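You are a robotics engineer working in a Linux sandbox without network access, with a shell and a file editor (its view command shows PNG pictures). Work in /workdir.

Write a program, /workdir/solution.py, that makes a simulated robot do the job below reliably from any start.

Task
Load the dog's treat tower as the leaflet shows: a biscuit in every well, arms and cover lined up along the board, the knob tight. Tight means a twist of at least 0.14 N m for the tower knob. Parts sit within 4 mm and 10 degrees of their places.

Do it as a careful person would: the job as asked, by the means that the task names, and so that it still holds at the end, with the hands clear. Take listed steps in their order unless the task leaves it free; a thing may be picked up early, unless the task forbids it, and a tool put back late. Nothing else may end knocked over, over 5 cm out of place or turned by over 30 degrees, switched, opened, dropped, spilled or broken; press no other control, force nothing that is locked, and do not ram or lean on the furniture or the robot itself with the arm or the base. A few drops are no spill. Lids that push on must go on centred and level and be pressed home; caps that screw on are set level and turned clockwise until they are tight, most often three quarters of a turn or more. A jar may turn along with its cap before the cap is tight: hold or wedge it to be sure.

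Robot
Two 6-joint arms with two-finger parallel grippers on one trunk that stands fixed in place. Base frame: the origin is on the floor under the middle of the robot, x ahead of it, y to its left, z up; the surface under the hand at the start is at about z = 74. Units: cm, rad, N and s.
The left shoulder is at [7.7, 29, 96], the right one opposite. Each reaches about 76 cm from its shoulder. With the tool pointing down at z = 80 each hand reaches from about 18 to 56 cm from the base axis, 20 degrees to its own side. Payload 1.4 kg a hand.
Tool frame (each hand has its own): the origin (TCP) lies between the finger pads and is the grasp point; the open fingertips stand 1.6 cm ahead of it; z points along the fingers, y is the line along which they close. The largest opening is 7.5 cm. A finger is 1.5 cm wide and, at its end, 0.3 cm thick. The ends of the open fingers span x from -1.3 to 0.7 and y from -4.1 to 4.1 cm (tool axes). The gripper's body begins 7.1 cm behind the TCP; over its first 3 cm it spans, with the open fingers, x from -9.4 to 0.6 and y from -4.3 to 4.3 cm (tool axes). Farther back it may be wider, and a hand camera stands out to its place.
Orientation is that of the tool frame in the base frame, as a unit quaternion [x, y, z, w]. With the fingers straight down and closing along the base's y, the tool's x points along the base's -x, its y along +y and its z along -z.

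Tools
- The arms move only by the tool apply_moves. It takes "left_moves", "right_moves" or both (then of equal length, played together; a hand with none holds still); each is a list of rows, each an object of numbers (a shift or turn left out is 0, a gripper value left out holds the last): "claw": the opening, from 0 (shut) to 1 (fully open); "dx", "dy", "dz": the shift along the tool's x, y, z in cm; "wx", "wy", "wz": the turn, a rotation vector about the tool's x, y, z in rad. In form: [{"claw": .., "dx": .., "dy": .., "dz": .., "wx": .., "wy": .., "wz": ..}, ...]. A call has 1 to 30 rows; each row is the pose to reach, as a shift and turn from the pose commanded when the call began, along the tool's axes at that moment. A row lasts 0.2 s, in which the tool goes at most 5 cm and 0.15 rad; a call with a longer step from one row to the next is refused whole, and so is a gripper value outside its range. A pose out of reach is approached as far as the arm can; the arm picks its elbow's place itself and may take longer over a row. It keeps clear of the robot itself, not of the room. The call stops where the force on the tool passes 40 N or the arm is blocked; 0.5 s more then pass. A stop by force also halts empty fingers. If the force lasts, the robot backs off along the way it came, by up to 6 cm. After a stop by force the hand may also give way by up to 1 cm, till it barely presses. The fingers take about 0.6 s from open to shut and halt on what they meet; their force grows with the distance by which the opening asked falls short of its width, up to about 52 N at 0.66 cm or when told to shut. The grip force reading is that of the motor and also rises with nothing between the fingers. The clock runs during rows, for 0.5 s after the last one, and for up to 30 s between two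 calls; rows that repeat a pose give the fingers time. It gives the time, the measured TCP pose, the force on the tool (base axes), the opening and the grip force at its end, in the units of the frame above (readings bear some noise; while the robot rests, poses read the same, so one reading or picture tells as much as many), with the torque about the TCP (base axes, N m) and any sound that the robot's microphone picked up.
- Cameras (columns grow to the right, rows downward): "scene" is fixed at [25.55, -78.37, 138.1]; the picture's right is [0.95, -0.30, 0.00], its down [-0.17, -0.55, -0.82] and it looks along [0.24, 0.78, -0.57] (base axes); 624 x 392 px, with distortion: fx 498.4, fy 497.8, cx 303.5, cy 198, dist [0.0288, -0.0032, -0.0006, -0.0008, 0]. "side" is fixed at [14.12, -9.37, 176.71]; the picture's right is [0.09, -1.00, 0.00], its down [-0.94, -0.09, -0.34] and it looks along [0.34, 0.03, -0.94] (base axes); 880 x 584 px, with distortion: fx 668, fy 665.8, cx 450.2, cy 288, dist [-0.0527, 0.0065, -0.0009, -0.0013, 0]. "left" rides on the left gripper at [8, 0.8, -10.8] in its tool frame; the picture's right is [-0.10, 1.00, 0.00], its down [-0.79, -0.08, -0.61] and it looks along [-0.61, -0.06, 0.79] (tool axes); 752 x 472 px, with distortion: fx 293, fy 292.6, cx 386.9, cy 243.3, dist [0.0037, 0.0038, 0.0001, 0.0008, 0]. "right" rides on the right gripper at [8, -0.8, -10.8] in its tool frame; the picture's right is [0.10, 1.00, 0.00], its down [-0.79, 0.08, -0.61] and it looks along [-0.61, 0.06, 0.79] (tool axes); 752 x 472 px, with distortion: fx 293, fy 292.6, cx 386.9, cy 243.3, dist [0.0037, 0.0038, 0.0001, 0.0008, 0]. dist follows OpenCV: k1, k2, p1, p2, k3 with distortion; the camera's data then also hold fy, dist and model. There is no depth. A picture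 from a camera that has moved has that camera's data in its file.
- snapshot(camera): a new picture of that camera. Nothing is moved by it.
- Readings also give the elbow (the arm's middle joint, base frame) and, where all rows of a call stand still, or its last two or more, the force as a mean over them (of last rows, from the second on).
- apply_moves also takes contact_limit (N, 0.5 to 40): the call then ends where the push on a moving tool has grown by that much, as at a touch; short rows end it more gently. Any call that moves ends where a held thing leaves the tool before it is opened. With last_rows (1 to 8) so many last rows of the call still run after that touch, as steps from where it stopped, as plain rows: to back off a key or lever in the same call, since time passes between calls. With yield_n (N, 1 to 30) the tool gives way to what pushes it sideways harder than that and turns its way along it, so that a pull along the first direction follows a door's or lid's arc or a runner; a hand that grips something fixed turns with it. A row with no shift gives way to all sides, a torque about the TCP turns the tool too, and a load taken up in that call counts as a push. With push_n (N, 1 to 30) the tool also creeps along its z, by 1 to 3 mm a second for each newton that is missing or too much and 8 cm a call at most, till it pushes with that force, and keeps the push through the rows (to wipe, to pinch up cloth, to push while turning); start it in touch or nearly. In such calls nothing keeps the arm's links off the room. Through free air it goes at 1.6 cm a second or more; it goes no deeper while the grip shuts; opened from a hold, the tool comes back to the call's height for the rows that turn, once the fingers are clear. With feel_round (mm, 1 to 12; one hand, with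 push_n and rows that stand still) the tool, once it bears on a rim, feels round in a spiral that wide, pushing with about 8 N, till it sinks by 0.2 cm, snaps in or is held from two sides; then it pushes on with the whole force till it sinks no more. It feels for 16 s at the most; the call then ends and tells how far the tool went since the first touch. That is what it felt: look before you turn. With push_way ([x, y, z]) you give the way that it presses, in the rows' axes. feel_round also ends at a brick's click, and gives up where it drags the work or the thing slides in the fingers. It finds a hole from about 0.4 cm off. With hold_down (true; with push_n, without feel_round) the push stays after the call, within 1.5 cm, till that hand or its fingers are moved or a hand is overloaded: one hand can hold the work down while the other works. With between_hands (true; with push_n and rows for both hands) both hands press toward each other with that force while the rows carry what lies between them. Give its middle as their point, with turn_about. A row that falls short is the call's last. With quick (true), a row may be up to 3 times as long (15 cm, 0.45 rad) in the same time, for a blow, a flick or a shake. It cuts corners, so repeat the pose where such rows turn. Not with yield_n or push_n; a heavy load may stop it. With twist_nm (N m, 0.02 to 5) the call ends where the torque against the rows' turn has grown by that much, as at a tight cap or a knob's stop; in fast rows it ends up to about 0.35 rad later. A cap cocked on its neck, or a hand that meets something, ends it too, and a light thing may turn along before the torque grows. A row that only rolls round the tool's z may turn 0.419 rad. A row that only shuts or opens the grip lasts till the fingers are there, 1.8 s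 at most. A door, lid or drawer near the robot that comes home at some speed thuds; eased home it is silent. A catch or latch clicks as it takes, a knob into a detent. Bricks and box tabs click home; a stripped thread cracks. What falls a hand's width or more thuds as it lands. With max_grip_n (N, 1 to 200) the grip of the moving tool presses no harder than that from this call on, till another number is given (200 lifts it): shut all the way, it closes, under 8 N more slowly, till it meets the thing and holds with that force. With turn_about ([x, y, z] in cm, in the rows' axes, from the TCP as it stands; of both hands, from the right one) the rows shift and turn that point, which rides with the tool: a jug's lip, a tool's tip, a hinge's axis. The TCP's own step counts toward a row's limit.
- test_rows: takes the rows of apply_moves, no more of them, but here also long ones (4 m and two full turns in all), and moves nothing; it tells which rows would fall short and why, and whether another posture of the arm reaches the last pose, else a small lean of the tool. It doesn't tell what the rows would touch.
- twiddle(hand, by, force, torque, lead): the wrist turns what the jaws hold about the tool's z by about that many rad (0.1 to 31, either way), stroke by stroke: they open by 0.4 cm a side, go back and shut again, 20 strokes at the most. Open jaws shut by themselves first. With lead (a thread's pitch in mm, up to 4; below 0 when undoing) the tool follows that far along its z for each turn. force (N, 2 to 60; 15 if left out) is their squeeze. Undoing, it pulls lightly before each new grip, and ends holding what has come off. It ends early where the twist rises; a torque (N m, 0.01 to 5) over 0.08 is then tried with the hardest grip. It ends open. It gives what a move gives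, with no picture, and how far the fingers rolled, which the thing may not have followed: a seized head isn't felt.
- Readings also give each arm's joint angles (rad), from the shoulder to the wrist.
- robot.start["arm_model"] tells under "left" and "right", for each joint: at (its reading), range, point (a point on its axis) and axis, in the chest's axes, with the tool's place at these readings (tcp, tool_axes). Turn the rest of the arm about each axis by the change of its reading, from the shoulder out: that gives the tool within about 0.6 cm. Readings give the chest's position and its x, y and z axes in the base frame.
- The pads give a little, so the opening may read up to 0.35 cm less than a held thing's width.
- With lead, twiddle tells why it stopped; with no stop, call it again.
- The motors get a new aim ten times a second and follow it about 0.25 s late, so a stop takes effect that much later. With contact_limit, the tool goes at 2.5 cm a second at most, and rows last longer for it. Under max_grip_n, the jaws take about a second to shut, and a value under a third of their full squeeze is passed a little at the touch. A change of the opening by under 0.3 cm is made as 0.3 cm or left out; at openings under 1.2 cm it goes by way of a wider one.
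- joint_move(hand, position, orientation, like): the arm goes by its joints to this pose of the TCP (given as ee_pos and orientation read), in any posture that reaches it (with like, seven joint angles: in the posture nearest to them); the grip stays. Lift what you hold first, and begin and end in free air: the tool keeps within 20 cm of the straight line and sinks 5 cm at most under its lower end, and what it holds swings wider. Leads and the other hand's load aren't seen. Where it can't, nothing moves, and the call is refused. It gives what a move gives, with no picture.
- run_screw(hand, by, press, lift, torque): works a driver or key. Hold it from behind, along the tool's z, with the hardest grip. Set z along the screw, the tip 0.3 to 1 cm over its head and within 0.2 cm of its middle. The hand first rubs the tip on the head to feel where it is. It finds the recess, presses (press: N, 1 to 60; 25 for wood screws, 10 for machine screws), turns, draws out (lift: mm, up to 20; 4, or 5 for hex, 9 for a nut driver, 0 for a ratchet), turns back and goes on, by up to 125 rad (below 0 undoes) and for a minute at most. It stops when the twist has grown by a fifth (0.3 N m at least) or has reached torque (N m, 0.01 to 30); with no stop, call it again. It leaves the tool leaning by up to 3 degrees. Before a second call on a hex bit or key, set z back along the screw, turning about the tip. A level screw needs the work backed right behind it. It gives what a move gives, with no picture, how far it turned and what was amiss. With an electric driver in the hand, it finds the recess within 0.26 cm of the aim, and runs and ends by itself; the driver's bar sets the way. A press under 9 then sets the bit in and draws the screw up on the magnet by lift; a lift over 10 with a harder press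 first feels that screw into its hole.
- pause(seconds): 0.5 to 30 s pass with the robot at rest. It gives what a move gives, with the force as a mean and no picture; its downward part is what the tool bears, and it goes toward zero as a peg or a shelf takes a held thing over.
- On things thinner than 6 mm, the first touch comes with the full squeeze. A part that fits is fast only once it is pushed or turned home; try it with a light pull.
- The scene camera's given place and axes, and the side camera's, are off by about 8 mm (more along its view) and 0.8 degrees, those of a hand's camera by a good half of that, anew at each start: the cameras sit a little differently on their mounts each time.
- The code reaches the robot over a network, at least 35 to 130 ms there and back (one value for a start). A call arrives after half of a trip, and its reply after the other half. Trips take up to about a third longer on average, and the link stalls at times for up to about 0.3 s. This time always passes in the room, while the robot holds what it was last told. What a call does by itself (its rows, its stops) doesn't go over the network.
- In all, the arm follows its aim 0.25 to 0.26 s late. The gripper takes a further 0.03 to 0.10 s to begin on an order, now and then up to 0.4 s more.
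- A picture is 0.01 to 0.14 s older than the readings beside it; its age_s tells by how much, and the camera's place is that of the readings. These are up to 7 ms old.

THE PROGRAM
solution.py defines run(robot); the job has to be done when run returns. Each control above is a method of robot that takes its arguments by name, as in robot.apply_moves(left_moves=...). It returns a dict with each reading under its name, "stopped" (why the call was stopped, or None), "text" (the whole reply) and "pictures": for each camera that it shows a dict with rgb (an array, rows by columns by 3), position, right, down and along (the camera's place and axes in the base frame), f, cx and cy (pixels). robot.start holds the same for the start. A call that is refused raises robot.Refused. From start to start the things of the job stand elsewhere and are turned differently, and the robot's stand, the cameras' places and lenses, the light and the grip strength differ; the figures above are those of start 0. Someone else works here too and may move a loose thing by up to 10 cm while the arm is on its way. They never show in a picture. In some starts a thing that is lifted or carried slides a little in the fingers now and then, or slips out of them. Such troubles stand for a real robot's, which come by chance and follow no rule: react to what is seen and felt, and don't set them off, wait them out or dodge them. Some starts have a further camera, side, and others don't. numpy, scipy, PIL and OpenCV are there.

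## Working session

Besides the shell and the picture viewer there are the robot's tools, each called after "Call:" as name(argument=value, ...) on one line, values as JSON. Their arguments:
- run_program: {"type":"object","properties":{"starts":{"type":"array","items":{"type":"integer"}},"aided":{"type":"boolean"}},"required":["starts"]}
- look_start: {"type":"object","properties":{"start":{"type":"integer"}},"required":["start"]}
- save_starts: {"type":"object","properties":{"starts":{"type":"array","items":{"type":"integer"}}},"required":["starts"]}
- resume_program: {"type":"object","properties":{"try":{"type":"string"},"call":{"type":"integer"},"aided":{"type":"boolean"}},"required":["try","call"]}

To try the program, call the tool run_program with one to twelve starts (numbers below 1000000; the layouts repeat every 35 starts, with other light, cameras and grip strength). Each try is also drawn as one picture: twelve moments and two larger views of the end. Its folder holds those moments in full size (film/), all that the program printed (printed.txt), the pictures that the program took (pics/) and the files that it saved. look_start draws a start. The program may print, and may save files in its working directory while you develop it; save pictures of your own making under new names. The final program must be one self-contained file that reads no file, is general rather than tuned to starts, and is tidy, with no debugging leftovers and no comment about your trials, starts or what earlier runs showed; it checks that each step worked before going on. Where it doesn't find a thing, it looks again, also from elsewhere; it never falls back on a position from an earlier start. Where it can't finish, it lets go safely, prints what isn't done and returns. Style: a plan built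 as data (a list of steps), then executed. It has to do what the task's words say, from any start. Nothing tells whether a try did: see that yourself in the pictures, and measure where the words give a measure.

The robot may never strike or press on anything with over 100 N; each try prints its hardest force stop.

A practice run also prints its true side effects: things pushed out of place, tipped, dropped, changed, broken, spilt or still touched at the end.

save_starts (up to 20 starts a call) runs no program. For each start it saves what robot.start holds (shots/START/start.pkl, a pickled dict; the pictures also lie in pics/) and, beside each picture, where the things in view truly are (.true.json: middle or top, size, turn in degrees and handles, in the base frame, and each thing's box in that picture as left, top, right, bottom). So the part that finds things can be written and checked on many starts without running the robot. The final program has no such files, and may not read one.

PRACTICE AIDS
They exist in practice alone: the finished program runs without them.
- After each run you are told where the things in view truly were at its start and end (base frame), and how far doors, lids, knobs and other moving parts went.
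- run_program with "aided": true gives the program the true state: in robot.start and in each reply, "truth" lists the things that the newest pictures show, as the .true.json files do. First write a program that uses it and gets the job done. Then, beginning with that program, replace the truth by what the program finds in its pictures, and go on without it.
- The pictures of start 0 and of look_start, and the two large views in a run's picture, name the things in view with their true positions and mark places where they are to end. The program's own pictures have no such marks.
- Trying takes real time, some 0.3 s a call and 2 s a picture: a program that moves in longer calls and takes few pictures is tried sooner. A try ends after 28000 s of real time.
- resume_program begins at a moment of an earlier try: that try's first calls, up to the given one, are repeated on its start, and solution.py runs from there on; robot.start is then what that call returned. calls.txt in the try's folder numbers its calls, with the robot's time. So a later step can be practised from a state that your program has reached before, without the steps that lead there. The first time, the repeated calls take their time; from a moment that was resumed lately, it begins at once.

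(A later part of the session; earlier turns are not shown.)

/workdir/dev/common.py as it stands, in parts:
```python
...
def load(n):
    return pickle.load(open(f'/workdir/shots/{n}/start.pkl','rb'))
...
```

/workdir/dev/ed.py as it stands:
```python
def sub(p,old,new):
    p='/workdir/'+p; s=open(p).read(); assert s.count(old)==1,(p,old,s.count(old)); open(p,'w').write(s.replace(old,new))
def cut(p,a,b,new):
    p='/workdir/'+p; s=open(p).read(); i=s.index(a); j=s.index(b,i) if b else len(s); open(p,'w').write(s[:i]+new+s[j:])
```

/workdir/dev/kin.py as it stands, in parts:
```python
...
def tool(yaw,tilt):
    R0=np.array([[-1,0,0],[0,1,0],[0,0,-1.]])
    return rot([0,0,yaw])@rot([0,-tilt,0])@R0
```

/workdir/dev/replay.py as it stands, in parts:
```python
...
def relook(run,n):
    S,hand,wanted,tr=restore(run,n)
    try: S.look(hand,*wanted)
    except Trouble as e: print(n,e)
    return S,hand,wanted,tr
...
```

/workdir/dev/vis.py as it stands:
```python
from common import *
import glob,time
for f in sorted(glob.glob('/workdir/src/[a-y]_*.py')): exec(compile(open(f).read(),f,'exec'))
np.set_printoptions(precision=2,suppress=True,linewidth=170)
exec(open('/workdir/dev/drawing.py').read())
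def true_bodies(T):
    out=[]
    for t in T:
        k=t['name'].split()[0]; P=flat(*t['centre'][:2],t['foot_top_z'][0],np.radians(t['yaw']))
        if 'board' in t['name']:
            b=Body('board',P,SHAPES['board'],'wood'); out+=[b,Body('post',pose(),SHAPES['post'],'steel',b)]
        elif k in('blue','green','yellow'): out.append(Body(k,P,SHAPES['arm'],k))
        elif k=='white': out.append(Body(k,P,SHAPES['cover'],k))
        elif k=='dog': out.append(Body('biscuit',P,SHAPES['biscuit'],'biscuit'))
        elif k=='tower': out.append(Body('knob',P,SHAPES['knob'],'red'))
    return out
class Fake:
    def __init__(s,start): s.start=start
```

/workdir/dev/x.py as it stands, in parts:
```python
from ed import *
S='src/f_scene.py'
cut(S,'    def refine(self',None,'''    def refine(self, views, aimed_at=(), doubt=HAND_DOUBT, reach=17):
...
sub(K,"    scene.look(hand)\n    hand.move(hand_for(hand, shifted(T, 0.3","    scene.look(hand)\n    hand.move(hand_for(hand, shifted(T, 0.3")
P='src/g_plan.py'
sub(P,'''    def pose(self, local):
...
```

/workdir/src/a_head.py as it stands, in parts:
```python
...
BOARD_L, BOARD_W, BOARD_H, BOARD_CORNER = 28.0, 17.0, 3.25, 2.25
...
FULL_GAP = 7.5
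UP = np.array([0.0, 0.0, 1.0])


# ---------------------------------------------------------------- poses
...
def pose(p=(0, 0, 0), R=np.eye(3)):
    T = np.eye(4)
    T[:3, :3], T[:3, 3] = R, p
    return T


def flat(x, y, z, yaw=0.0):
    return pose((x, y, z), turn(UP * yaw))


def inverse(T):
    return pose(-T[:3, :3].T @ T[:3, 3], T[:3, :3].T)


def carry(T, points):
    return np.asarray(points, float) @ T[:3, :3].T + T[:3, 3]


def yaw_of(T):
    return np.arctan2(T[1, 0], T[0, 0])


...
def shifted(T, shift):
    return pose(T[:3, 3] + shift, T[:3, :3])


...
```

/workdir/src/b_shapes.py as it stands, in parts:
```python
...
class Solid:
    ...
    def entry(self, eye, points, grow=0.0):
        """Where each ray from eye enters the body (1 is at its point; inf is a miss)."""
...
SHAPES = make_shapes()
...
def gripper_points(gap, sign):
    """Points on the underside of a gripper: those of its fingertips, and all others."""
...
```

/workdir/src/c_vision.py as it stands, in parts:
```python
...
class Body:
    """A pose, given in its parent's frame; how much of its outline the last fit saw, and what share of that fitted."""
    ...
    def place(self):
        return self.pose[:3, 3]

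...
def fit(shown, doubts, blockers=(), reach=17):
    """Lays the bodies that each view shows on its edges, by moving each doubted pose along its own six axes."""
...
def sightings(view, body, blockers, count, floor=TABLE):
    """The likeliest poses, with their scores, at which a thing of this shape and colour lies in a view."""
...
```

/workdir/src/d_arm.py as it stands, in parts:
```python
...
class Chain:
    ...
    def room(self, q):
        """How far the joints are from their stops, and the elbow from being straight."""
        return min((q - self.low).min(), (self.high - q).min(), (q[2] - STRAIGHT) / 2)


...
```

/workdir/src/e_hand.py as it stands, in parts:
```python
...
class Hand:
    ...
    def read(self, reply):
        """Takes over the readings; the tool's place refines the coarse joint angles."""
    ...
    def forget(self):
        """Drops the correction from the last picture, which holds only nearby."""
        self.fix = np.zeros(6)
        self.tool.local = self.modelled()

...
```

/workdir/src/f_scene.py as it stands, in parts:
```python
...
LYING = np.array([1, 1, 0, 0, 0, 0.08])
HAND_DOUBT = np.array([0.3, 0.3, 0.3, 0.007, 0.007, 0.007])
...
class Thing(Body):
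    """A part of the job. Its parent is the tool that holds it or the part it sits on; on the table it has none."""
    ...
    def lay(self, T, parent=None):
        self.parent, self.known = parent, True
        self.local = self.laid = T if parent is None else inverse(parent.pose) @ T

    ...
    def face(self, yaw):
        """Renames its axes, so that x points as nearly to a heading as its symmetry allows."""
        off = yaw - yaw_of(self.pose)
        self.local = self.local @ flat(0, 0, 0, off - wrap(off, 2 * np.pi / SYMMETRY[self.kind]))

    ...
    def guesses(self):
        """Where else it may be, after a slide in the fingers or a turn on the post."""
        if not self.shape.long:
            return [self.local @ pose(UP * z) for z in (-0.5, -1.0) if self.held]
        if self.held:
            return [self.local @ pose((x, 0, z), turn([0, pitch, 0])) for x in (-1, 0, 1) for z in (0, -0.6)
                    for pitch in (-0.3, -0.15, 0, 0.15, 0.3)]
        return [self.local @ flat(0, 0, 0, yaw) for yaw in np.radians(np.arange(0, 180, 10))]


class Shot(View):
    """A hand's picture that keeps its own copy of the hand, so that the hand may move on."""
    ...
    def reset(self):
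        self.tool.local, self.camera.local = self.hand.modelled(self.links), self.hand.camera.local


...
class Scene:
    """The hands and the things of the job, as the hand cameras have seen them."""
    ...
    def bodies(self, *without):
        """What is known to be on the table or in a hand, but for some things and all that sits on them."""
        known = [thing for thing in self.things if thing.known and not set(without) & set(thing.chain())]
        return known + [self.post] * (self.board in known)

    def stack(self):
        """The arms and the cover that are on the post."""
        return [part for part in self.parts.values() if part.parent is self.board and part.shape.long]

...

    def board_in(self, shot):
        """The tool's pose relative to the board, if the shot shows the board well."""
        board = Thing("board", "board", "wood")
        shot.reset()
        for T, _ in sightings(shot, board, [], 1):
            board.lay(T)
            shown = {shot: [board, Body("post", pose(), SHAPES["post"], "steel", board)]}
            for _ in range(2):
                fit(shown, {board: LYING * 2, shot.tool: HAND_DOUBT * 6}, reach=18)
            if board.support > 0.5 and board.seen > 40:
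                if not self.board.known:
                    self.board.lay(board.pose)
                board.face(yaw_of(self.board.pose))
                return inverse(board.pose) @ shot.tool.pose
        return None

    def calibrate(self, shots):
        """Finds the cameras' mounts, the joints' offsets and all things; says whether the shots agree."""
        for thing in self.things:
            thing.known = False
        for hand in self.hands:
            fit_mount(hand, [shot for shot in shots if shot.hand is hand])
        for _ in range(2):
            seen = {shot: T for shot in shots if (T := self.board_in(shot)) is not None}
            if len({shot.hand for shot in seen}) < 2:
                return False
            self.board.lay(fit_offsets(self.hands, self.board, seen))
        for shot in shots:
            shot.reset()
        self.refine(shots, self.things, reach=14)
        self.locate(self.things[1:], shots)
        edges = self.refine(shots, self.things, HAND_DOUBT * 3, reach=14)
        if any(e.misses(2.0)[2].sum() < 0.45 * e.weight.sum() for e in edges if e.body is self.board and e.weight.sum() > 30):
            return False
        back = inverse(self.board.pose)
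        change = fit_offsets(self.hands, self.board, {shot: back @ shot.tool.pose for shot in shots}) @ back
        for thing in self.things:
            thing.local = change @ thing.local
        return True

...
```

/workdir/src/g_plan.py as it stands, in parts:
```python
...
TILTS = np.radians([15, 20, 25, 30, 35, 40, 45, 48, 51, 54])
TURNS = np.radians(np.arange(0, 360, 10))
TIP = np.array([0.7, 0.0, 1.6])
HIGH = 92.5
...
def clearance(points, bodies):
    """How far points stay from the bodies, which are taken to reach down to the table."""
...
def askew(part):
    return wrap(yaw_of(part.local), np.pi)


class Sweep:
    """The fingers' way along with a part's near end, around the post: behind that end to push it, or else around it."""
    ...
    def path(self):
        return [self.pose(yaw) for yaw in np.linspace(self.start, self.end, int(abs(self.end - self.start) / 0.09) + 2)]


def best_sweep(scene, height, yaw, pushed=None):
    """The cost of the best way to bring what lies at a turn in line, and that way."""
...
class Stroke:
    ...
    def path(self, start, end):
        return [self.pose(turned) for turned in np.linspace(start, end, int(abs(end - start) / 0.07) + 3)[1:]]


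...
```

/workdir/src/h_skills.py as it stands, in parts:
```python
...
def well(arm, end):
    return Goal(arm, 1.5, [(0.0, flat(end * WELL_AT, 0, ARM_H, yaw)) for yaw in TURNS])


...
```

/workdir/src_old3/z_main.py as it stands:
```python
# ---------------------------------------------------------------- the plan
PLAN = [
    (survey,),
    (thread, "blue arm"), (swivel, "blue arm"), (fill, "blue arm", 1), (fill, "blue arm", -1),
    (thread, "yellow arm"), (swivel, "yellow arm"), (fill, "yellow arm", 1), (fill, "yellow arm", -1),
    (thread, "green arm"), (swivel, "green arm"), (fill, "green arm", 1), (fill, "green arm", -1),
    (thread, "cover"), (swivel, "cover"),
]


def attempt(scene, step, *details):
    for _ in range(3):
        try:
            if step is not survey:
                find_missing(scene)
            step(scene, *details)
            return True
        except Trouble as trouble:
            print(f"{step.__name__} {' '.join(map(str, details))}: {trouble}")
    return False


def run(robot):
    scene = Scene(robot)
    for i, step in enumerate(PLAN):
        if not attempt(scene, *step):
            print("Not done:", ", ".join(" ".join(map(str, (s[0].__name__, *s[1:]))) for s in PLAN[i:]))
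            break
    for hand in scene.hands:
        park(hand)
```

```bash
cd /workdir/dev && cat t42.py t44.py t45.py; ls ../runs/*/survey_*.pkl | wc -l; ls ../runs/*/survey_*.pkl | tr '\n' ' '
```

```text
# calibrate again on saved surveys
from replay import *
import glob
KEY={'board': 'treat', 'blue arm': 'blue', 'yellow arm': 'yellow', 'green arm': 'green', 'cover': 'white', 'knob': 'tower', 'biscuit': 'dog'}
def shots_of(S,f):
    out=[]
    for side,links,gap,p in pickle.load(open(f,'rb')):
        h=S.hands[side=='right']; h.links,h.gap=links,gap; h.forget(); out.append(Shot(h,dict(p,rgb=cv2.imdecode(p['rgb'],1))))
    return out
if __name__=='__main__':
  for run in sys.argv[1:]:
    d='/workdir/runs/'+run; S=Scene(Fake(pickle.load(open(d+'/start.pkl','rb'))))
    for f in sorted(glob.glob(d+'/survey_*.pkl'))[:2]:
        t=time.time(); ok=S.calibrate(shots_of(S,f))
        print(run,f[-8:-4],ok,*[np.degrees(h.offset).round(1) for h in S.hands],'known',sum(t.known for t in S.things),'%.0fs'%(time.time()-t),S.board.place[:2])
        if ok: break
        for h in S.hands: h.adjust(np.zeros(6))
from t42 import *
d='/workdir/runs/'+sys.argv[1]
for f in sorted(glob.glob(d+'/survey_*.pkl')):
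    S=Scene(Fake(pickle.load(open(d+'/start.pkl','rb')))); shots=shots_of(S,f)
    for h in S.hands: fit_mount(h,[s for s in shots if s.hand is h])
    print(f[-8:-4],*[twist(h.mount,h.camera.local)*[1,1,1,57,57,57] for h in S.hands])
    for s in shots:
        T=S.board_in(s)
        if T is None: print('   none'); continue
        B=s.hand.modelled(s.links)@inverse(T); print('  ',s.hand.side[0],B[:3,3],np.degrees(turn_vector(B[:3,:3])))
from t42 import *
d='/workdir/runs/'+sys.argv[1]; f=sorted(glob.glob(d+'/survey_*.pkl'))[0]
S=Scene(Fake(pickle.load(open(d+'/start.pkl','rb')))); shots=shots_of(S,f); ims=[]
for h in S.hands: fit_mount(h,[s for s in shots if s.hand is h])
for shot in shots[5:]:
    board=Thing("board","board","wood"); shot.reset(); E=[]
    for T,sc in sightings(shot,board,[],1):
        board.lay(T); shown={shot:[board,Body("post",pose(),SHAPES["post"],"steel",board)]}; o=[]
        for _ in range(4): E=fit(shown,{board:LYING*2,shot.tool:HAND_DOUBT*6},reach=18); o.append('%.2f/%d'%(board.support,board.seen))
        print(T[:3,3],np.degrees(yaw_of(T)),'%.2f'%sc,*o)
    ims.append(draw(shot,E,1)[::-1,::-1])
mont(ims[:4],'a.png',2,0.7)
34
../runs/019_start1/survey_0025.pkl ../runs/019_start4/survey_0025.pkl ../runs/019_start5/survey_0025.pkl ../runs/019_start5/survey_0045.pkl ../runs/019_start5/survey_0065.pkl ../runs/019_start8/survey_0025.pkl ../runs/026_start1/survey_0025.pkl ../runs/026_start19/survey_0025.pkl ../runs/026_start4/survey_0025.pkl ../runs/026_start8/survey_0025.pkl ../runs/037_start0/survey_0025.pkl ../runs/037_start0/survey_0046.pkl ../runs/037_start0/survey_0066.pkl ../runs/037_start0/survey_0086.pkl ../runs/037_start0/survey_0106.pkl ../runs/037_start0/survey_0126.pkl ../runs/037_start12/survey_0025.pkl ../runs/037_start15/survey_0025.pkl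 ../runs/037_start2/survey_0025.pkl ../runs/037_start27/survey_0025.pkl ../runs/037_start4/survey_0025.pkl ../runs/037_start6/survey_0025.pkl ../runs/037_start8/survey_0025.pkl ../runs/042_start0/survey_0025.pkl ../runs/042_start0/survey_0045.pkl ../runs/042_start0/survey_0065.pkl ../runs/042_start12/survey_0025.pkl ../runs/042_start15/survey_0025.pkl ../runs/042_start19/survey_0025.pkl ../runs/042_start23/survey_0025.pkl ../runs/042_start4/survey_0025.pkl ../runs/042_start4/survey_0045.pkl ../runs/042_start5/survey_0025.pkl ../runs/042_start8/survey_0025.pkl 
```

```bash
cd /workdir/dev && cat > /tmp/e.py <<'E'
from ed import *
F='src/f_scene.py'
cut(F,'    def board_in','    def calibrate','''    def board_in(self, shot):
        """The tool's pose relative to the board, if the shot shows the board well."""
        board = Thing("board", "board", "wood")
        shown = {shot: [board, Body("post", pose(), SHAPES["post"], "steel", board)]}
        shot.reset()
        spots = [T for T, _ in sightings(shot, board, [], 2)]
        for T in [self.board.pose] * self.board.known + [T @ flat(0, 0, 0, yaw) for yaw in TURNS[:18:3] for T in spots]:
            shot.reset()
            board.lay(T)
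            for _ in range(4):
                fit(shown, {board: LYING * 2, shot.tool: HAND_DOUBT * 6}, reach=18)
            if board.support > 0.5 and board.seen > 40:
                if not self.board.known:
                    self.board.lay(board.pose)
                board.face(yaw_of(self.board.pose))
                return inverse(board.pose) @ shot.tool.pose
        return None

''')
sub('src/g_plan.py','''TURNS = np.radians(np.arange(0, 360, 10))
''','')
sub('src/a_head.py','''UP = np.array([0.0, 0.0, 1.0])
''','''UP = np.array([0.0, 0.0, 1.0])
TURNS = np.radians(np.arange(0, 360, 10))
''')
sub(F,'''for yaw in np.radians(np.arange(0, 180, 10))]''','''for yaw in TURNS[:18]]''')
E
python3 - <<'E'
import sys; sys.path.insert(0,'/workdir/dev'); exec(open('/tmp/e.py').read())
E
cat > t42.py <<'E'
# calibrate again on saved surveys
from replay import *
import glob
def shots_of(S,f):
    out=[]
    for side,links,gap,p in pickle.load(open(f,'rb')):
        h=S.hands[side=='right']; h.links,h.gap=links,gap; h.forget(); out.append(Shot(h,dict(p,rgb=cv2.imdecode(p['rgb'],1))))
    return out
_b=Scene.board_in; G=[]
def board_in(S,shot): T=_b(S,shot); G.append('-' if T is None else '+'); return T
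Scene.board_in=board_in
if __name__=='__main__':
  for run in sys.argv[1:]:
    d='/workdir/runs/'+run
    for f in sorted(glob.glob(d+'/survey_*.pkl'))[:3]:
        S=Scene(Fake(pickle.load(open(d+'/start.pkl','rb')) if os.path.exists(d+'/start.pkl') else load(int(run.split('start')[1])))); G.clear()
        t=time.time(); ok=S.calibrate(shots_of(S,f))
        print(run,f[-8:-4],ok,''.join(G),*[np.degrees(h.offset[3:]).round(1) for h in S.hands],'known',sum(t.known for t in S.things),'%.0fs'%(time.time()-t),S.board.place[:2],flush=True)
E
(python3 t42.py 042_start0 037_start0 042_start4 042_start5 042_start8 042_start12 > /tmp/o1 2>&1 &  python3 t42.py 019_start1 019_start5 037_start2 037_start27 037_start6 042_start15 042_start19 042_start23 > /tmp/o2 2>&1; wait); cat /tmp/o1 /tmp/o2
```

```text
042_start0 0025 True ++++++++++++++++++++ [ 1.9  1.2 -1.3] [ 3.   1.7 -3.4] known 12 22s [61.92 -0.87]
042_start0 0045 True +++++++-++++++++++++ [ 2.   1.2 -1.4] [ 3.   1.8 -3.4] known 12 22s [61.87 -0.93]
042_start0 0065 True +++++++-++++++++++++ [ 2.   1.2 -1.1] [ 3.   1.7 -3.4] known 12 21s [61.89 -0.85]
037_start0 0025 True ++++++++++++++++++++ [ 1.9  1.2 -1.3] [ 2.9  1.8 -3.3] known 12 21s [61.88 -0.83]
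037_start0 0046 True +++++-+---+++++-+--- [ 2.   1.4 -1. ] [ 4.9  3.7 -3.3] known 11 21s [61.66 -1.1 ]
037_start0 0066 True +++++-+---+++++-+--- [ 1.9  1.4 -0.9] [ 4.5  2.3 -2.7] known 10 20s [61.8  -0.77]
042_start4 0025 False ++++++++++++++++++++ [2.5 1.4 0.3] [ 0.8 -0.8 -1.6] known 3 21s [57.02  0.37]
042_start4 0045 True ++++++++++++++++++++ [ 2.3  0.2 -2. ] [ 0.4 -0.6 -0. ] known 12 23s [60.96 -2.09]
042_start5 0025 True ++++++++++++++++++++ [2.4 1.1 1.3] [-2.   0.3 -1.7] known 11 21s [55.52 -7.19]
042_start8 0025 True ++++++++++++++++++++ [-1.4  0.5 -1.3] [ 1.4  1.6 -4.7] known 12 20s [63.8  -2.66]
042_start12 0025 True ++++++++++++++++++++ [ 0.1 -1.2  1.7] [-0.3 -1.7  1.4] known 12 20s [63.84 -3.91]
019_start1 0025 True ++++++++++++++++++++ [-0.4 -1.2 -0.4] [-0.7  2.8 -1. ] known 12 21s [57.07  5.33]
019_start5 0025 True ++++++++++++++++++++ [2.3 1.1 1.2] [-2.1  0.2 -1.6] known 12 21s [55.57 -7.16]
019_start5 0045 True ++++++++++++++++++++ [2.7 1.2 1.9] [-2.1  0.1 -1.6] known 12 20s [55.68 -7.39]
019_start5 0065 True ++++++++++++++++++++ [2.6 1.2 1.5] [-2.1  0.3 -1.6] known 11 22s [55.61 -7.27]
037_start2 0025 True ++++++++++++++++++++ [ 0.9 -2.9 -0.1] [-0.1 -0.3 -3.1] known 12 22s [ 59.9  -15.01]
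037_start27 0025 True -+++++++++-+++++++++ [ 2.3 -1.3 -4.1] [-2.1 -0.1  1.1] known 12 23s [59.02 -9.25]
037_start6 0025 True ++++++++++++++++++++ [-0.1  0.   2.9] [ 0.4  2.1 -0.3] known 12 20s [61.21  8.78]
042_start15 0025 True ++++++++++++++++++++ [-0.  -0.7  1.3] [ 3.6  1.  -4.3] known 12 24s [59.59  3.48]
042_start19 0025 True ++++++++++++++++++++ [2.4 0.8 1.5] [-1.3  1.  -0. ] known 12 21s [56.52 -1.42]
042_start23 0025 True -+++++++++-+++++++++ [-1.   0.9 -1. ] [-0.5  2.3 -1.9] known 12 22s [ 66.9  -16.06]
```

```bash
cd /workdir && grep -n -B14 -A3 -m1 "no hand can swivel" runs/042_start23/log.txt | cut -c1-200; ls runs/042_start23 | grep state; cat dev/kinsim.py; for s in 0 15 19; do grep -B9 -A12 "had turned with" runs/042_start$s/log.txt | cut -c1-210 | sed 's/est\[.*//' ; echo; done
```

```text
43- 114   268  look 22 l d[-0.1  0.3 -0.4  0.8 -0.8 -0. ] 0.3s
44- 118   275  take yellow arm right tilt 45 [34.96 -4.78 74.  ]
45- 121   286  look 23 r d[-0.1 -0.2 -0.1 -0.3 -0.5 -0.2] yello 0.71/122 0.3s
46- 123   289  look 24 r d[-0.1  0.1  0.   0.   0.1  0.1] yello 0.67/132 0.3s
47- 132   301   gap 3.96 50.5
48- 134   306  look 25 r d[-0.  -0.1 -0.2 -0.2  0.4  0.1] board 0.85/32 yello 0.57/125 est[ 7.61  4.63 17.38] true[ 7.72  4.64 17.4 ] yaw -58.9/-60 tilt 0.5/0 0.2s
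49- 139   314  look 26 r d[ 0.   0.1 -0.1  0.2  0.  -0. ] board 0.84/49 yello 0.65/124 est[ 0.12 -0.13 15.17] true[ 0.1  0.  15.3] yaw -60.1/-61 tilt 0.5/1 0.2s
50- 142   317  look 27 r d[-0.  -0.1 -0.  -0.1 -0.1  0. ] board 0.84/50 yello 0.65/124 est[-0.12 -0.01 15.02] true[-0.1  0.1 15.2] yaw -60.1/-61 tilt 0.2/1 0.3s
51- 146   325  slid in 4 calls [-0.18  0.02  0.22 -0.06  0.18  0.11] [-0.7, -1.2, 0.1]
52- 149   328  look 28 r d[-0.1  0.1  0.1 -0.1  0.1 -0.1] board 0.79/82 yello 0.70/84 yaw -61.0/-61 0.2s
53- 149   328 STEP line_up 3.0
54- 149   328  sweep push right [-61.   0.  45.]
55- 151   333  look 29 r d[-0.  -0.1 -0.1 -0.3  0.   0.1] board 0.70/98 yello 0.75/102 yaw -60.4/-61 0.3s
56- 155   341  look 30 r d[-0.   0.   0.   0.1  0.2 -0. ] board 0.79/265 blue  0.90/63 yaw 12.3/12 yello 0.82/129 yaw 2.9/3 0.2s
57: 155   341 TROUBLE no hand can swivel the parts on the post
58- 155   341 TROUBLE no hand can swivel the parts on the post
59- 155   341 TROUBLE no hand can swivel the parts on the post
60- 155   341 TROUBLE no hand can swivel the parts on the post
state_0025.pkl
state_0047.pkl
state_0053.pkl
state_0071.pkl
state_0100.pkl
state_0149.pkl
state_0155.pkl
state_0156.pkl
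# kinematic dry run: exact robot, no vision
from vis import *
import sys,vis
exec(compile(open('/workdir/src/z_main.py').read(),'z_main','exec'),vis.__dict__); PLAN=vis.PLAN
NOTE=[]
def run_(self,path,gap=None,free=True):
    if gap is not None: self.gap=gap
    for q in path:
        self.links=self.motors=q; self.tool.local=self.modelled()
        r=self.chain.room(q); ST['room']=min(ST['room'],r); ST['rows']+=1
        f,rest=(carry(self.tool.pose,p) for p in gripper_points(round(self.gap,1),self.sign))
        ST['clear']=min(ST['clear'],clearance(rest,S.bodies(self.held)))
        ST['post']=min(ST['post'],clearance(f,[S.post])); ST['body']=min(ST['body'],body_gap(self,self.tool.pose,round(self.gap,1)))
def grip_(self,gap,force=200):
    t=min(S.things[1:],key=lambda t:length(t.place-self.tool.place)); w=WIDTHS[t.kind] if length(t.place-self.tool.place)<3 else 0
    self.gap=max(gap,w-0.05); self.squeeze=5*(gap<w)
Hand.run=run_; Hand.grip=grip_; Hand.synchronise=lambda s:setattr(s,'adrift',False); Hand.settle=lambda s,*a,**k:True
Scene.look=lambda s,*a:None
vis.turn_knob=lambda *a:True
Hand.dip=lambda s,d:s.run([s.angles(shifted(s.tool.pose,-UP*(d-0.4*(d>0))))])
def hook(name,note):
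    f=getattr(vis,name)
    def g(*a): NOTE.append(note(*a)); return f(*a)
    setattr(vis,name,g)
hook('take',lambda s,t,h,grip,*a:'%s%s%d'%(t.name[:2],h.side[0].upper(),round(np.degrees(np.arccos(-grip[2,2])))))
hook('come_down',lambda s,w,l:'(none)' if w is None else '(%s%s%d/%d)'%('p' if w.way else 'g%d'%len(l),w.hand.side[0].upper(),round(np.degrees(w.tilt)),round(np.degrees(w.end-w.start))))
hook('set_down',lambda *a:'DOWN')
for n in ('drag',):
    if hasattr(vis,n): hook(n,lambda *a,n=n:n.upper())
def setup(n,dx=0,dy=0):
    global S,ST
    S=Scene(Fake(load(n))); ST=dict(room=9,clear=9,post=9,body=9,rows=0); NOTE.clear()
    B=[b for b in true_bodies(truth(n)) if b.name!='post']
    for t in S.things:
        b=next((b for b in B if b.colour==t.colour),None)
        if b: B.remove(b); t.lay(b.pose)
    S.board.local=shifted(S.board.local,np.array([dx,dy,0])); return S
if __name__=='__main__':
  for n in map(int,sys.argv[1:]):
    setup(n); t0=time.time()
    for st in PLAN[1:]:
        try: st[1](S,*st[2:])
        except Trouble as e: NOTE.append('!! '+str(e)); break
    print(n,' '.join(NOTE),'|',' '.join('%s %.2f'%kv for kv in ST.items()),'t%.0f'%(time.time()-t0),flush=True)
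 847  1565  look 118 r d[ 0.  -0.  -0.   0.1  0.1 -0. ] board 0.75/29 knob 0.70/38 
 879  1610  stroke r [55. 90.] left 0.15 M -0.02 0.04 0.09
 881  1616  look 119 r d[-0.   0.  -0.  -0.1 -0.   0. ] board 0.71/30 knob 0.72/38 
 892  1631  stroke r [55. 90.] left 0.11 M 0.12 0.21 [0.13, 0.12, 0.18, 0.2, 0.22, 0.24, 0.23, 0.64]
 894  1632  look 120 r d[ 0.2 -0.2 -0.1  0.3 -0.5  0. ] board 0.75/156 blue  0.79/6 yaw 1.9/0 yello 0.75/20 yaw 2.8/1 green 0.71/26 yaw -0.1/-2 cover 0.78/82 yaw 0.8/-1 knob 0.73/40 
 894  1632  sweep gather 4 right [ 1.  0. 54.]
 896  1636  look 121 r d[-0.2 -0.  -0.2  0.1  1.2 -0. ] board 0.71/218 blue  0.83/28 yaw -0.0/0 yello 0.69/47 yaw 1.3/1 green 0.75/41 yaw -1.5/-2 cover 0.82/50 yaw -1.0/-1 0.1s
 901  1644  look 122 r d[ 0.1 -0.4 -0.1 -0.1 -0.1 -0. ] board 0.65/175 0.2s
 912  1659  look 123 r d[-0.   0.3  0.1  0.   0.5  0. ] board 0.71/217 blue  0.76/25 yaw -0.2/-1 yello 0.65/48 yaw 0.2/0 green 0.77/43 yaw -0.2/-1 cover 0.80/53 yaw -0.2/-1 0.2s
 912  1659 TROUBLE the parts had turned with the knob
 914  1663  look 124 r d[-0.7 -0.  -0.5  0.1  0.8 -1.6] board 0.75/22 knob 0.68/42 
 916  1667  look 125 r d[-0.   0.   0.1 -0.2  0.7 -0. ] board 0.67/29 knob 0.72/38 
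 924  1677  stroke r [55. 90.] left 0.11 M 0.28 0.38 [0.28, 0.31, 0.44, 0.87]
 926  1679 TROUBLE the green arm isn't where it was
 926  1679  look 126 r d[ 0.5 -0.3  0.   0.  -0.5 -0.1] board 0.75/21 blue  0.78/5 yaw 1.0/-1 yello 0.69/16 yaw 1.9/0 green 0.27/21 yaw 1.4/-1 cover 0.86/61 yaw 1.2/-1 knob 0.71/42 
 928  1684  look 127 r d[-0.  -0.1  0.2 -0.3  0.4 -0.2] board 0.85/65 blue  0.86/27 yaw -0.3/-1 yello 0.85/26 yaw 0.2/0 green 0.92/26 yaw 0.2/-1 cover 0.78/43 yaw -0.3/-1 knob 0.77/18 
 928  1684 STEP withdraw
 929  1688 END cpu 107

 886  1588  stroke l [50. 90.] left 0.11 M 0.19 0.53 [0.19, 0.86]
 888  1590  locate board 1 from [59.71  3.51 74.  ] to False None 0.50
 888  1590 TROUBLE the blue arm isn't where it was
 888  1590  look 128 l d[-0.1 -0.1 -0.   0.3  0.2 -0. ] board 0.50/186 blue  0.00/0 yaw 0.6/-1 yello 0.75/6 yaw 1.9/0 green 0.82/50 yaw -0.5/-1 cover 0.35/114 yaw 10.1/10 knob 0.85/32 
 890  1597  look 129 l d[ 0.1 -0.1  0.3  0.5  0.6  0. ] board 0.83/77 blue  0.84/31 yaw -0.5/-1 yello 0.88/32 yaw 0.3/0 green 0.76/39 yaw 0.1/-1 cover 0.55/53 yaw 10.3/10 knob 0.77/20 
 890  1597  sweep gather 2 right [ 5.  0. 40.]
 893  1606  look 130 r d[-0.  -0.  -0.2 -0.2  0.9 -0. ] board 0.88/66 green 0.80/44 yaw -0.4/-1 cover 0.71/47 yaw 9.6/10 0.1s
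 898  1613  look 131 r d[ 0.1 -0.3 -0.1 -0.4 -0.1 -0. ] board 0.80/80 0.2s
 908  1626  look 132 r d[-0.   0.1 -0.   0.3  0.1  0. ] board 0.88/63 blue  0.76/45 yaw -0.7/-1 yello 0.81/45 yaw 1.2/1 green 0.85/43 yaw 1.2/1 cover 0.86/48 yaw 1.3/1 0.2s
 908  1626 TROUBLE the parts had turned with the knob
 911  1637  look 133 l d[ 0.1  0.2 -0.1  0.1  0.5 -0.1] board 0.63/15 knob 0.66/43 
 913  1640  look 134 l d[-0.  -0.1 -0.1  0.4  0.   0.1] board 0.84/34 knob 0.82/38 
 918  1646  stroke l [50. 90.] left 0.14 M 0.75 0.75 [0.75]
 920  1648  locate board 1 from [59.7   3.57 74.  ] to False None 0.51
 920  1648 TROUBLE the blue arm isn't where it was
 920  1648  look 135 l d[-0.1 -0.1  0.1 -0.2 -0.2 -0. ] board 0.58/6 blue  0.00/0 yaw 0.8/-1 yello 0.61/4 yaw 1.1/1 green 0.58/28 yaw 0.9/1 cover 0.48/104 yaw 0.7/1 knob 0.89/29 
 922  1654  look 136 l d[ 0.1 -0.   0.2  0.6  0.6  0.1] board 0.85/78 blue  0.83/31 yaw -0.3/-1 yello 0.86/32 yaw 1.8/1 green 0.82/33 yaw 1.8/1 cover 0.59/50 yaw 1.5/1 knob 0.78/20 
 922  1654 STEP withdraw
 923  1658 END cpu 100

 832  1503  stroke l [50. 90.] left 0.14 M 0.23 0.24 [0.24, 0.23, 0.61]
 834  1505  look 118 l d[-0.1 -0.1 -0.1 -0.1 -0.  -0. ] board 0.63/182 blue  0.35/3 yaw -4.0/-1 yello 0.76/9 yaw -3.8/-1 green 0.72/44 yaw -2.8/1 cover 0.61/111 yaw -3.0/1 knob 0.73/35 
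 834  1505  sweep gather 4 left [177. 180.  54.]
 836  1510  look 119 l d[ 0.2  0.  -0.1 -0.1  0.7  0.3] board 0.88/54 blue  0.58/34 yaw -0.3/-1 yello 0.86/45 yaw -0.4/-1 green 0.75/39 yaw 1.1/1 cover 0.60/46 yaw 0.7/1 0.2s
 842  1519  look 120 l d[ 0.   0.2 -0.1  0.1 -0.7  0. ] board 0.69/94 0.1s
 853  1534  look 121 l d[-0.1 -0.3  0.1  0.1  0.7 -0.1] board 0.86/48 blue  0.68/29 yaw -2.0/-3 yello 0.84/45 yaw -2.2/-3 green 0.82/41 yaw -1.7/-2 cover 0.62/51 yaw -1.6/-2 0.2s
 853  1534  sweep gather 4 left [178. 180.  54.]
 858  1542  look 122 l d[ 0.   0.3 -0.1 -0.2 -0.6  0. ] board 0.69/97 0.1s
 867  1554  look 123 l d[ 0.1 -0.1  0.1  0.2  0.7  0. ] board 0.85/49 blue  0.63/27 yaw -0.8/-2 yello 0.85/46 yaw -1.2/-2 green 0.81/41 yaw -0.9/-1 cover 0.62/50 yaw -0.6/-1 0.3s
 867  1554 TROUBLE the parts had turned with the knob
 869  1560  look 124 l d[ 0.1 -0.  -0.1  0.3 -0.1 -0.1] board 0.62/192 knob 0.82/41 
 871  1562  look 125 l d[ 0.  -0.  -0.   0.1 -0.1 -0.1] board 0.69/328 knob 0.75/38 
 877  1570  stroke l [45. 90.] left 0.15 M 0.83 0.83 [0.83]
 879  1572 TROUBLE the blue arm isn't where it was
 879  1572  look 126 l d[-0.1 -0.1 -0.   0.3  0.2  0. ] board 0.64/198 blue  0.00/0 yaw -4.1/-2 yello 0.68/12 yaw -3.8/-2 green 0.62/57 yaw -3.4/-1 cover 0.65/111 yaw -3.2/-1 knob 0.82/40 
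 881  1576  look 127 l d[ 0.2 -0.   0.1  0.2  0.3  0.2] board 0.90/81 blue  0.82/30 yaw -1.4/-2 yello 0.88/31 yaw -1.5/-2 green 0.85/31 yaw -1.3/-1 cover 0.83/40 yaw -1.1/-1 knob 0.83/20 
 881  1576 STEP withdraw
 882  1580 END cpu 92
```

```bash
cd /workdir/dev && cat > t48.py <<'E'
from replay import *
S,hand,wanted,tr=relook('042_start23',30)
print(S.board.place,np.degrees(yaw_of(S.board.pose)),[np.degrees(askew(p)) for p in S.stack()])
touched=[t for t in S.things if t.parent is not None]+[S.board]
def parts(s,T):
    f,r=(carry(T,p) for p in gripper_points(s.gap,s.hand.sign)); return '%.2f/%.2f/%.2f'%(s.hand.room(T),s.hand.room(shifted(T,3*UP)),clearance(r,S.bodies()))
for h in S.hands:
  for tilt in np.radians([45,48,51,54,57,60]):
    for z in (BOARD_H+1.2,BOARD_H+1.7):
      for end in (0,np.pi):
        s=Sweep(S,h,z,end+0.13,end,tilt,False)
        if s.hand.room(s.pose(end))>-0.1: print(h.side,round(np.degrees(tilt)),z,round(end),*[parts(s,T) for T in (s.entry(),s.pose(s.start),s.pose(s.end))])
for p in S.stack(): print(p.name,best_sweep(S,max(p.local[2,3],BOARD_H+0.9),askew(p),p))
E
python3 t48.py; sed -n 1,24p ../runs/042_start23/log.txt | cut -c1-150
```

```text
[ 66.94 -16.1   74.  ] 88.81949415304265 [np.float64(12.219023823048236), np.float64(2.8900080750849364)]
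left 45 4.45 3 -0.05/-0.05/5.00 -0.05/-0.05/3.23 -0.05/-0.05/2.89
left 45 4.95 3 -0.05/-0.05/5.00 -0.05/-0.05/3.58 -0.05/-0.05/3.24
left 48 4.45 3 -0.05/-0.05/4.77 -0.05/-0.05/3.27 -0.05/-0.05/2.93
left 48 4.95 3 -0.05/-0.05/5.00 -0.05/-0.05/3.62 -0.05/-0.05/3.29
left 51 4.45 3 -0.05/-0.05/4.03 -0.05/-0.05/3.40 -0.05/-0.05/2.96
left 51 4.95 3 -0.05/-0.05/4.53 -0.05/-0.05/3.75 -0.05/-0.05/3.31
left 54 4.45 3 0.13/0.10/3.22 -0.05/-0.05/3.22 -0.05/-0.05/2.96
left 54 4.95 3 0.12/0.09/3.72 -0.05/-0.05/3.72 -0.05/-0.05/3.31
left 57 4.45 3 0.21/0.20/2.35 -0.05/-0.05/2.35 -0.05/-0.05/2.35
left 57 4.95 3 0.21/0.20/2.85 -0.05/-0.05/2.85 -0.05/-0.05/2.85
left 60 4.45 3 0.27/0.26/1.49 -0.02/-0.05/1.64 -0.05/-0.05/1.49
left 60 4.95 3 0.27/0.26/1.99 -0.02/-0.05/1.99 -0.05/-0.05/1.99
right 45 4.45 0 -0.05/-0.05/4.90 -0.05/-0.05/2.84 0.07/-0.05/3.14
right 45 4.45 3 -0.05/-0.05/5.00 -0.05/-0.05/3.23 -0.05/-0.05/2.89
right 45 4.95 0 -0.05/-0.05/5.00 -0.05/-0.05/3.20 0.06/-0.05/3.49
right 45 4.95 3 -0.05/-0.05/5.00 -0.05/-0.05/3.58 -0.05/-0.05/3.24
right 48 4.45 0 -0.05/-0.05/5.00 -0.05/-0.05/2.83 0.15/0.11/3.18
right 48 4.45 3 -0.05/-0.05/4.77 -0.05/-0.05/3.27 -0.05/-0.05/2.93
right 48 4.95 0 -0.05/-0.05/5.00 -0.05/-0.05/3.18 0.15/0.10/3.53
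right 48 4.95 3 -0.05/-0.05/5.00 -0.05/-0.05/3.62 -0.05/-0.05/3.29
right 51 4.45 0 -0.05/-0.05/5.00 -0.05/-0.05/2.91 0.21/0.18/3.20
right 51 4.45 3 -0.05/-0.05/4.06 -0.05/-0.05/3.40 -0.05/-0.05/2.96
right 51 4.95 0 -0.05/-0.05/5.00 -0.05/-0.05/3.26 0.21/0.18/3.56
right 51 4.95 3 -0.05/-0.05/4.53 -0.05/-0.05/3.75 -0.05/-0.05/3.31
right 54 4.45 0 -0.05/-0.05/5.00 -0.05/-0.05/2.91 0.25/0.23/3.36
right 54 4.45 3 -0.05/-0.05/3.22 -0.05/-0.05/3.45 -0.05/-0.05/2.96
right 54 4.95 0 -0.05/-0.05/5.00 -0.05/-0.05/3.26 0.25/0.23/3.72
right 54 4.95 3 -0.05/-0.05/3.72 -0.05/-0.05/3.81 -0.05/-0.05/3.31
right 57 4.45 0 0.01/-0.05/5.00 -0.05/-0.05/3.10 0.29/0.28/3.40
right 57 4.45 3 -0.05/-0.05/2.35 -0.05/-0.05/3.11 -0.05/-0.05/2.35
right 57 4.95 0 -0.01/-0.05/5.00 -0.05/-0.05/3.46 0.29/0.27/3.75
right 57 4.95 3 -0.05/-0.05/2.85 -0.05/-0.05/3.46 -0.05/-0.05/2.85
right 60 4.45 0 0.09/0.05/4.85 0.02/-0.05/3.12 0.33/0.32/3.67
right 60 4.45 3 -0.05/-0.05/1.49 -0.05/-0.05/2.52 -0.05/-0.05/1.49
right 60 4.95 0 0.08/0.04/5.00 0.01/-0.05/3.47 0.33/0.31/4.02
right 60 4.95 3 -0.05/-0.05/1.99 -0.05/-0.05/2.87 -0.05/-0.05/1.99
blue arm (inf, None)
yellow arm (inf, None)
   0     0 STEP survey
  25    35  offsets [ 0.4  0.  -0.  -1.   0.9 -1. ] [ 0.3  0.   0.  -0.4  2.3 -1.9] known 12
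  25    35 STEP thread blue arm
  25    35  take blue arm right tilt 45 [ 64.78 -36.92  74.  ]
  27    67  look 1 r d[-0.1 -0.  -0.2  0.4 -0.1 -0.1] blue  0.71/117 0.1s
  29    70  locate blue arm 1 from [ 64.71 -37.18  74.  ] to False None 0.12
  29    70  look 2 r d[-0.2 -0.3  0.   0.   0.1  0.2] blue  0.47/137 1.0s
  36    80   gap 3.96 51.6
  38    86  look 3 r d[-0.  -0.2 -0.3 -0.1  0.1 -0. ] board 0.89/35 blue  0.52/125 est[ 7.59  4.66 17.08] true[ 7.72  4.64 17.2 ] yaw -59.8/-61 tilt 0
  40    90  look 4 r d[-0.1  0.1 -0.   0.1  0.1  0.1] board 0.88/50 blue  0.56/125 est[ 0.12  0.07 15.23] true[ 0.2  0.1 15.3] yaw -60.1/-61 tilt 0.4/
  44    99  slid in 4 calls [-0.01  0.01 -0.13 -0.01  0.03  0.  ] [1.4, -0.4, -0.6]
  47   102  look 5 r d[ 0.   0.1 -0.1 -0.1 -0.2 -0.1] board 0.89/74 blue  0.67/66 yaw -60.3/-61 0.1s
  47   102 STEP line_up 3.0
  47   102  sweep push right [-60.   0.  45.]
  49   106  look 6 r d[ 0.  -0.1 -0.1 -0.2 -0.   0.1] board 0.60/264 blue  0.69/105 yaw -59.8/-61 0.2s
  53   114  look 7 r d[-0.1  0.1  0.   0.2  0.3 -0. ] board 0.70/239 blue  0.76/130 yaw -2.7/-3 0.2s
  53   114 STEP fill blue arm 1
  53   114  take biscuit right tilt 48 [ 33.12 -25.7   74.  ]
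  55   124  look 8 r d[-0.2 -0.1 -0.  -0.1 -0.4 -0.3] biscu 0.95/28 0.2s
  57   126  locate yellow arm 1 from [58.47 22.24 74.  ] to False None 0.22
  57   126  look 9 r d[-0.1  0.  -0.   0.2  0.1 -0.5] biscu 0.93/25 0.6s
  61   132   gap 2.92 1.8
  64   140  look 10 r d[-0.1 -0.2 -0.2 -0.3  0.3 -0.1] board 0.57/265 blue  0.74/141 yaw -2.6/-3 biscu 0.80/18 est[ 6.7  -0.41 10.7 ] true[ 6.71 -0.58
  66   142  look 11 r d[-0.   0.1 -0.1  0.  -0.3  0. ] board 0.82/38 blue  0.59/145 yaw -1.7/-3 biscu 0.60/18 est[ 6.83 -0.25  8.01] true[ 6.91 -0.48 
```

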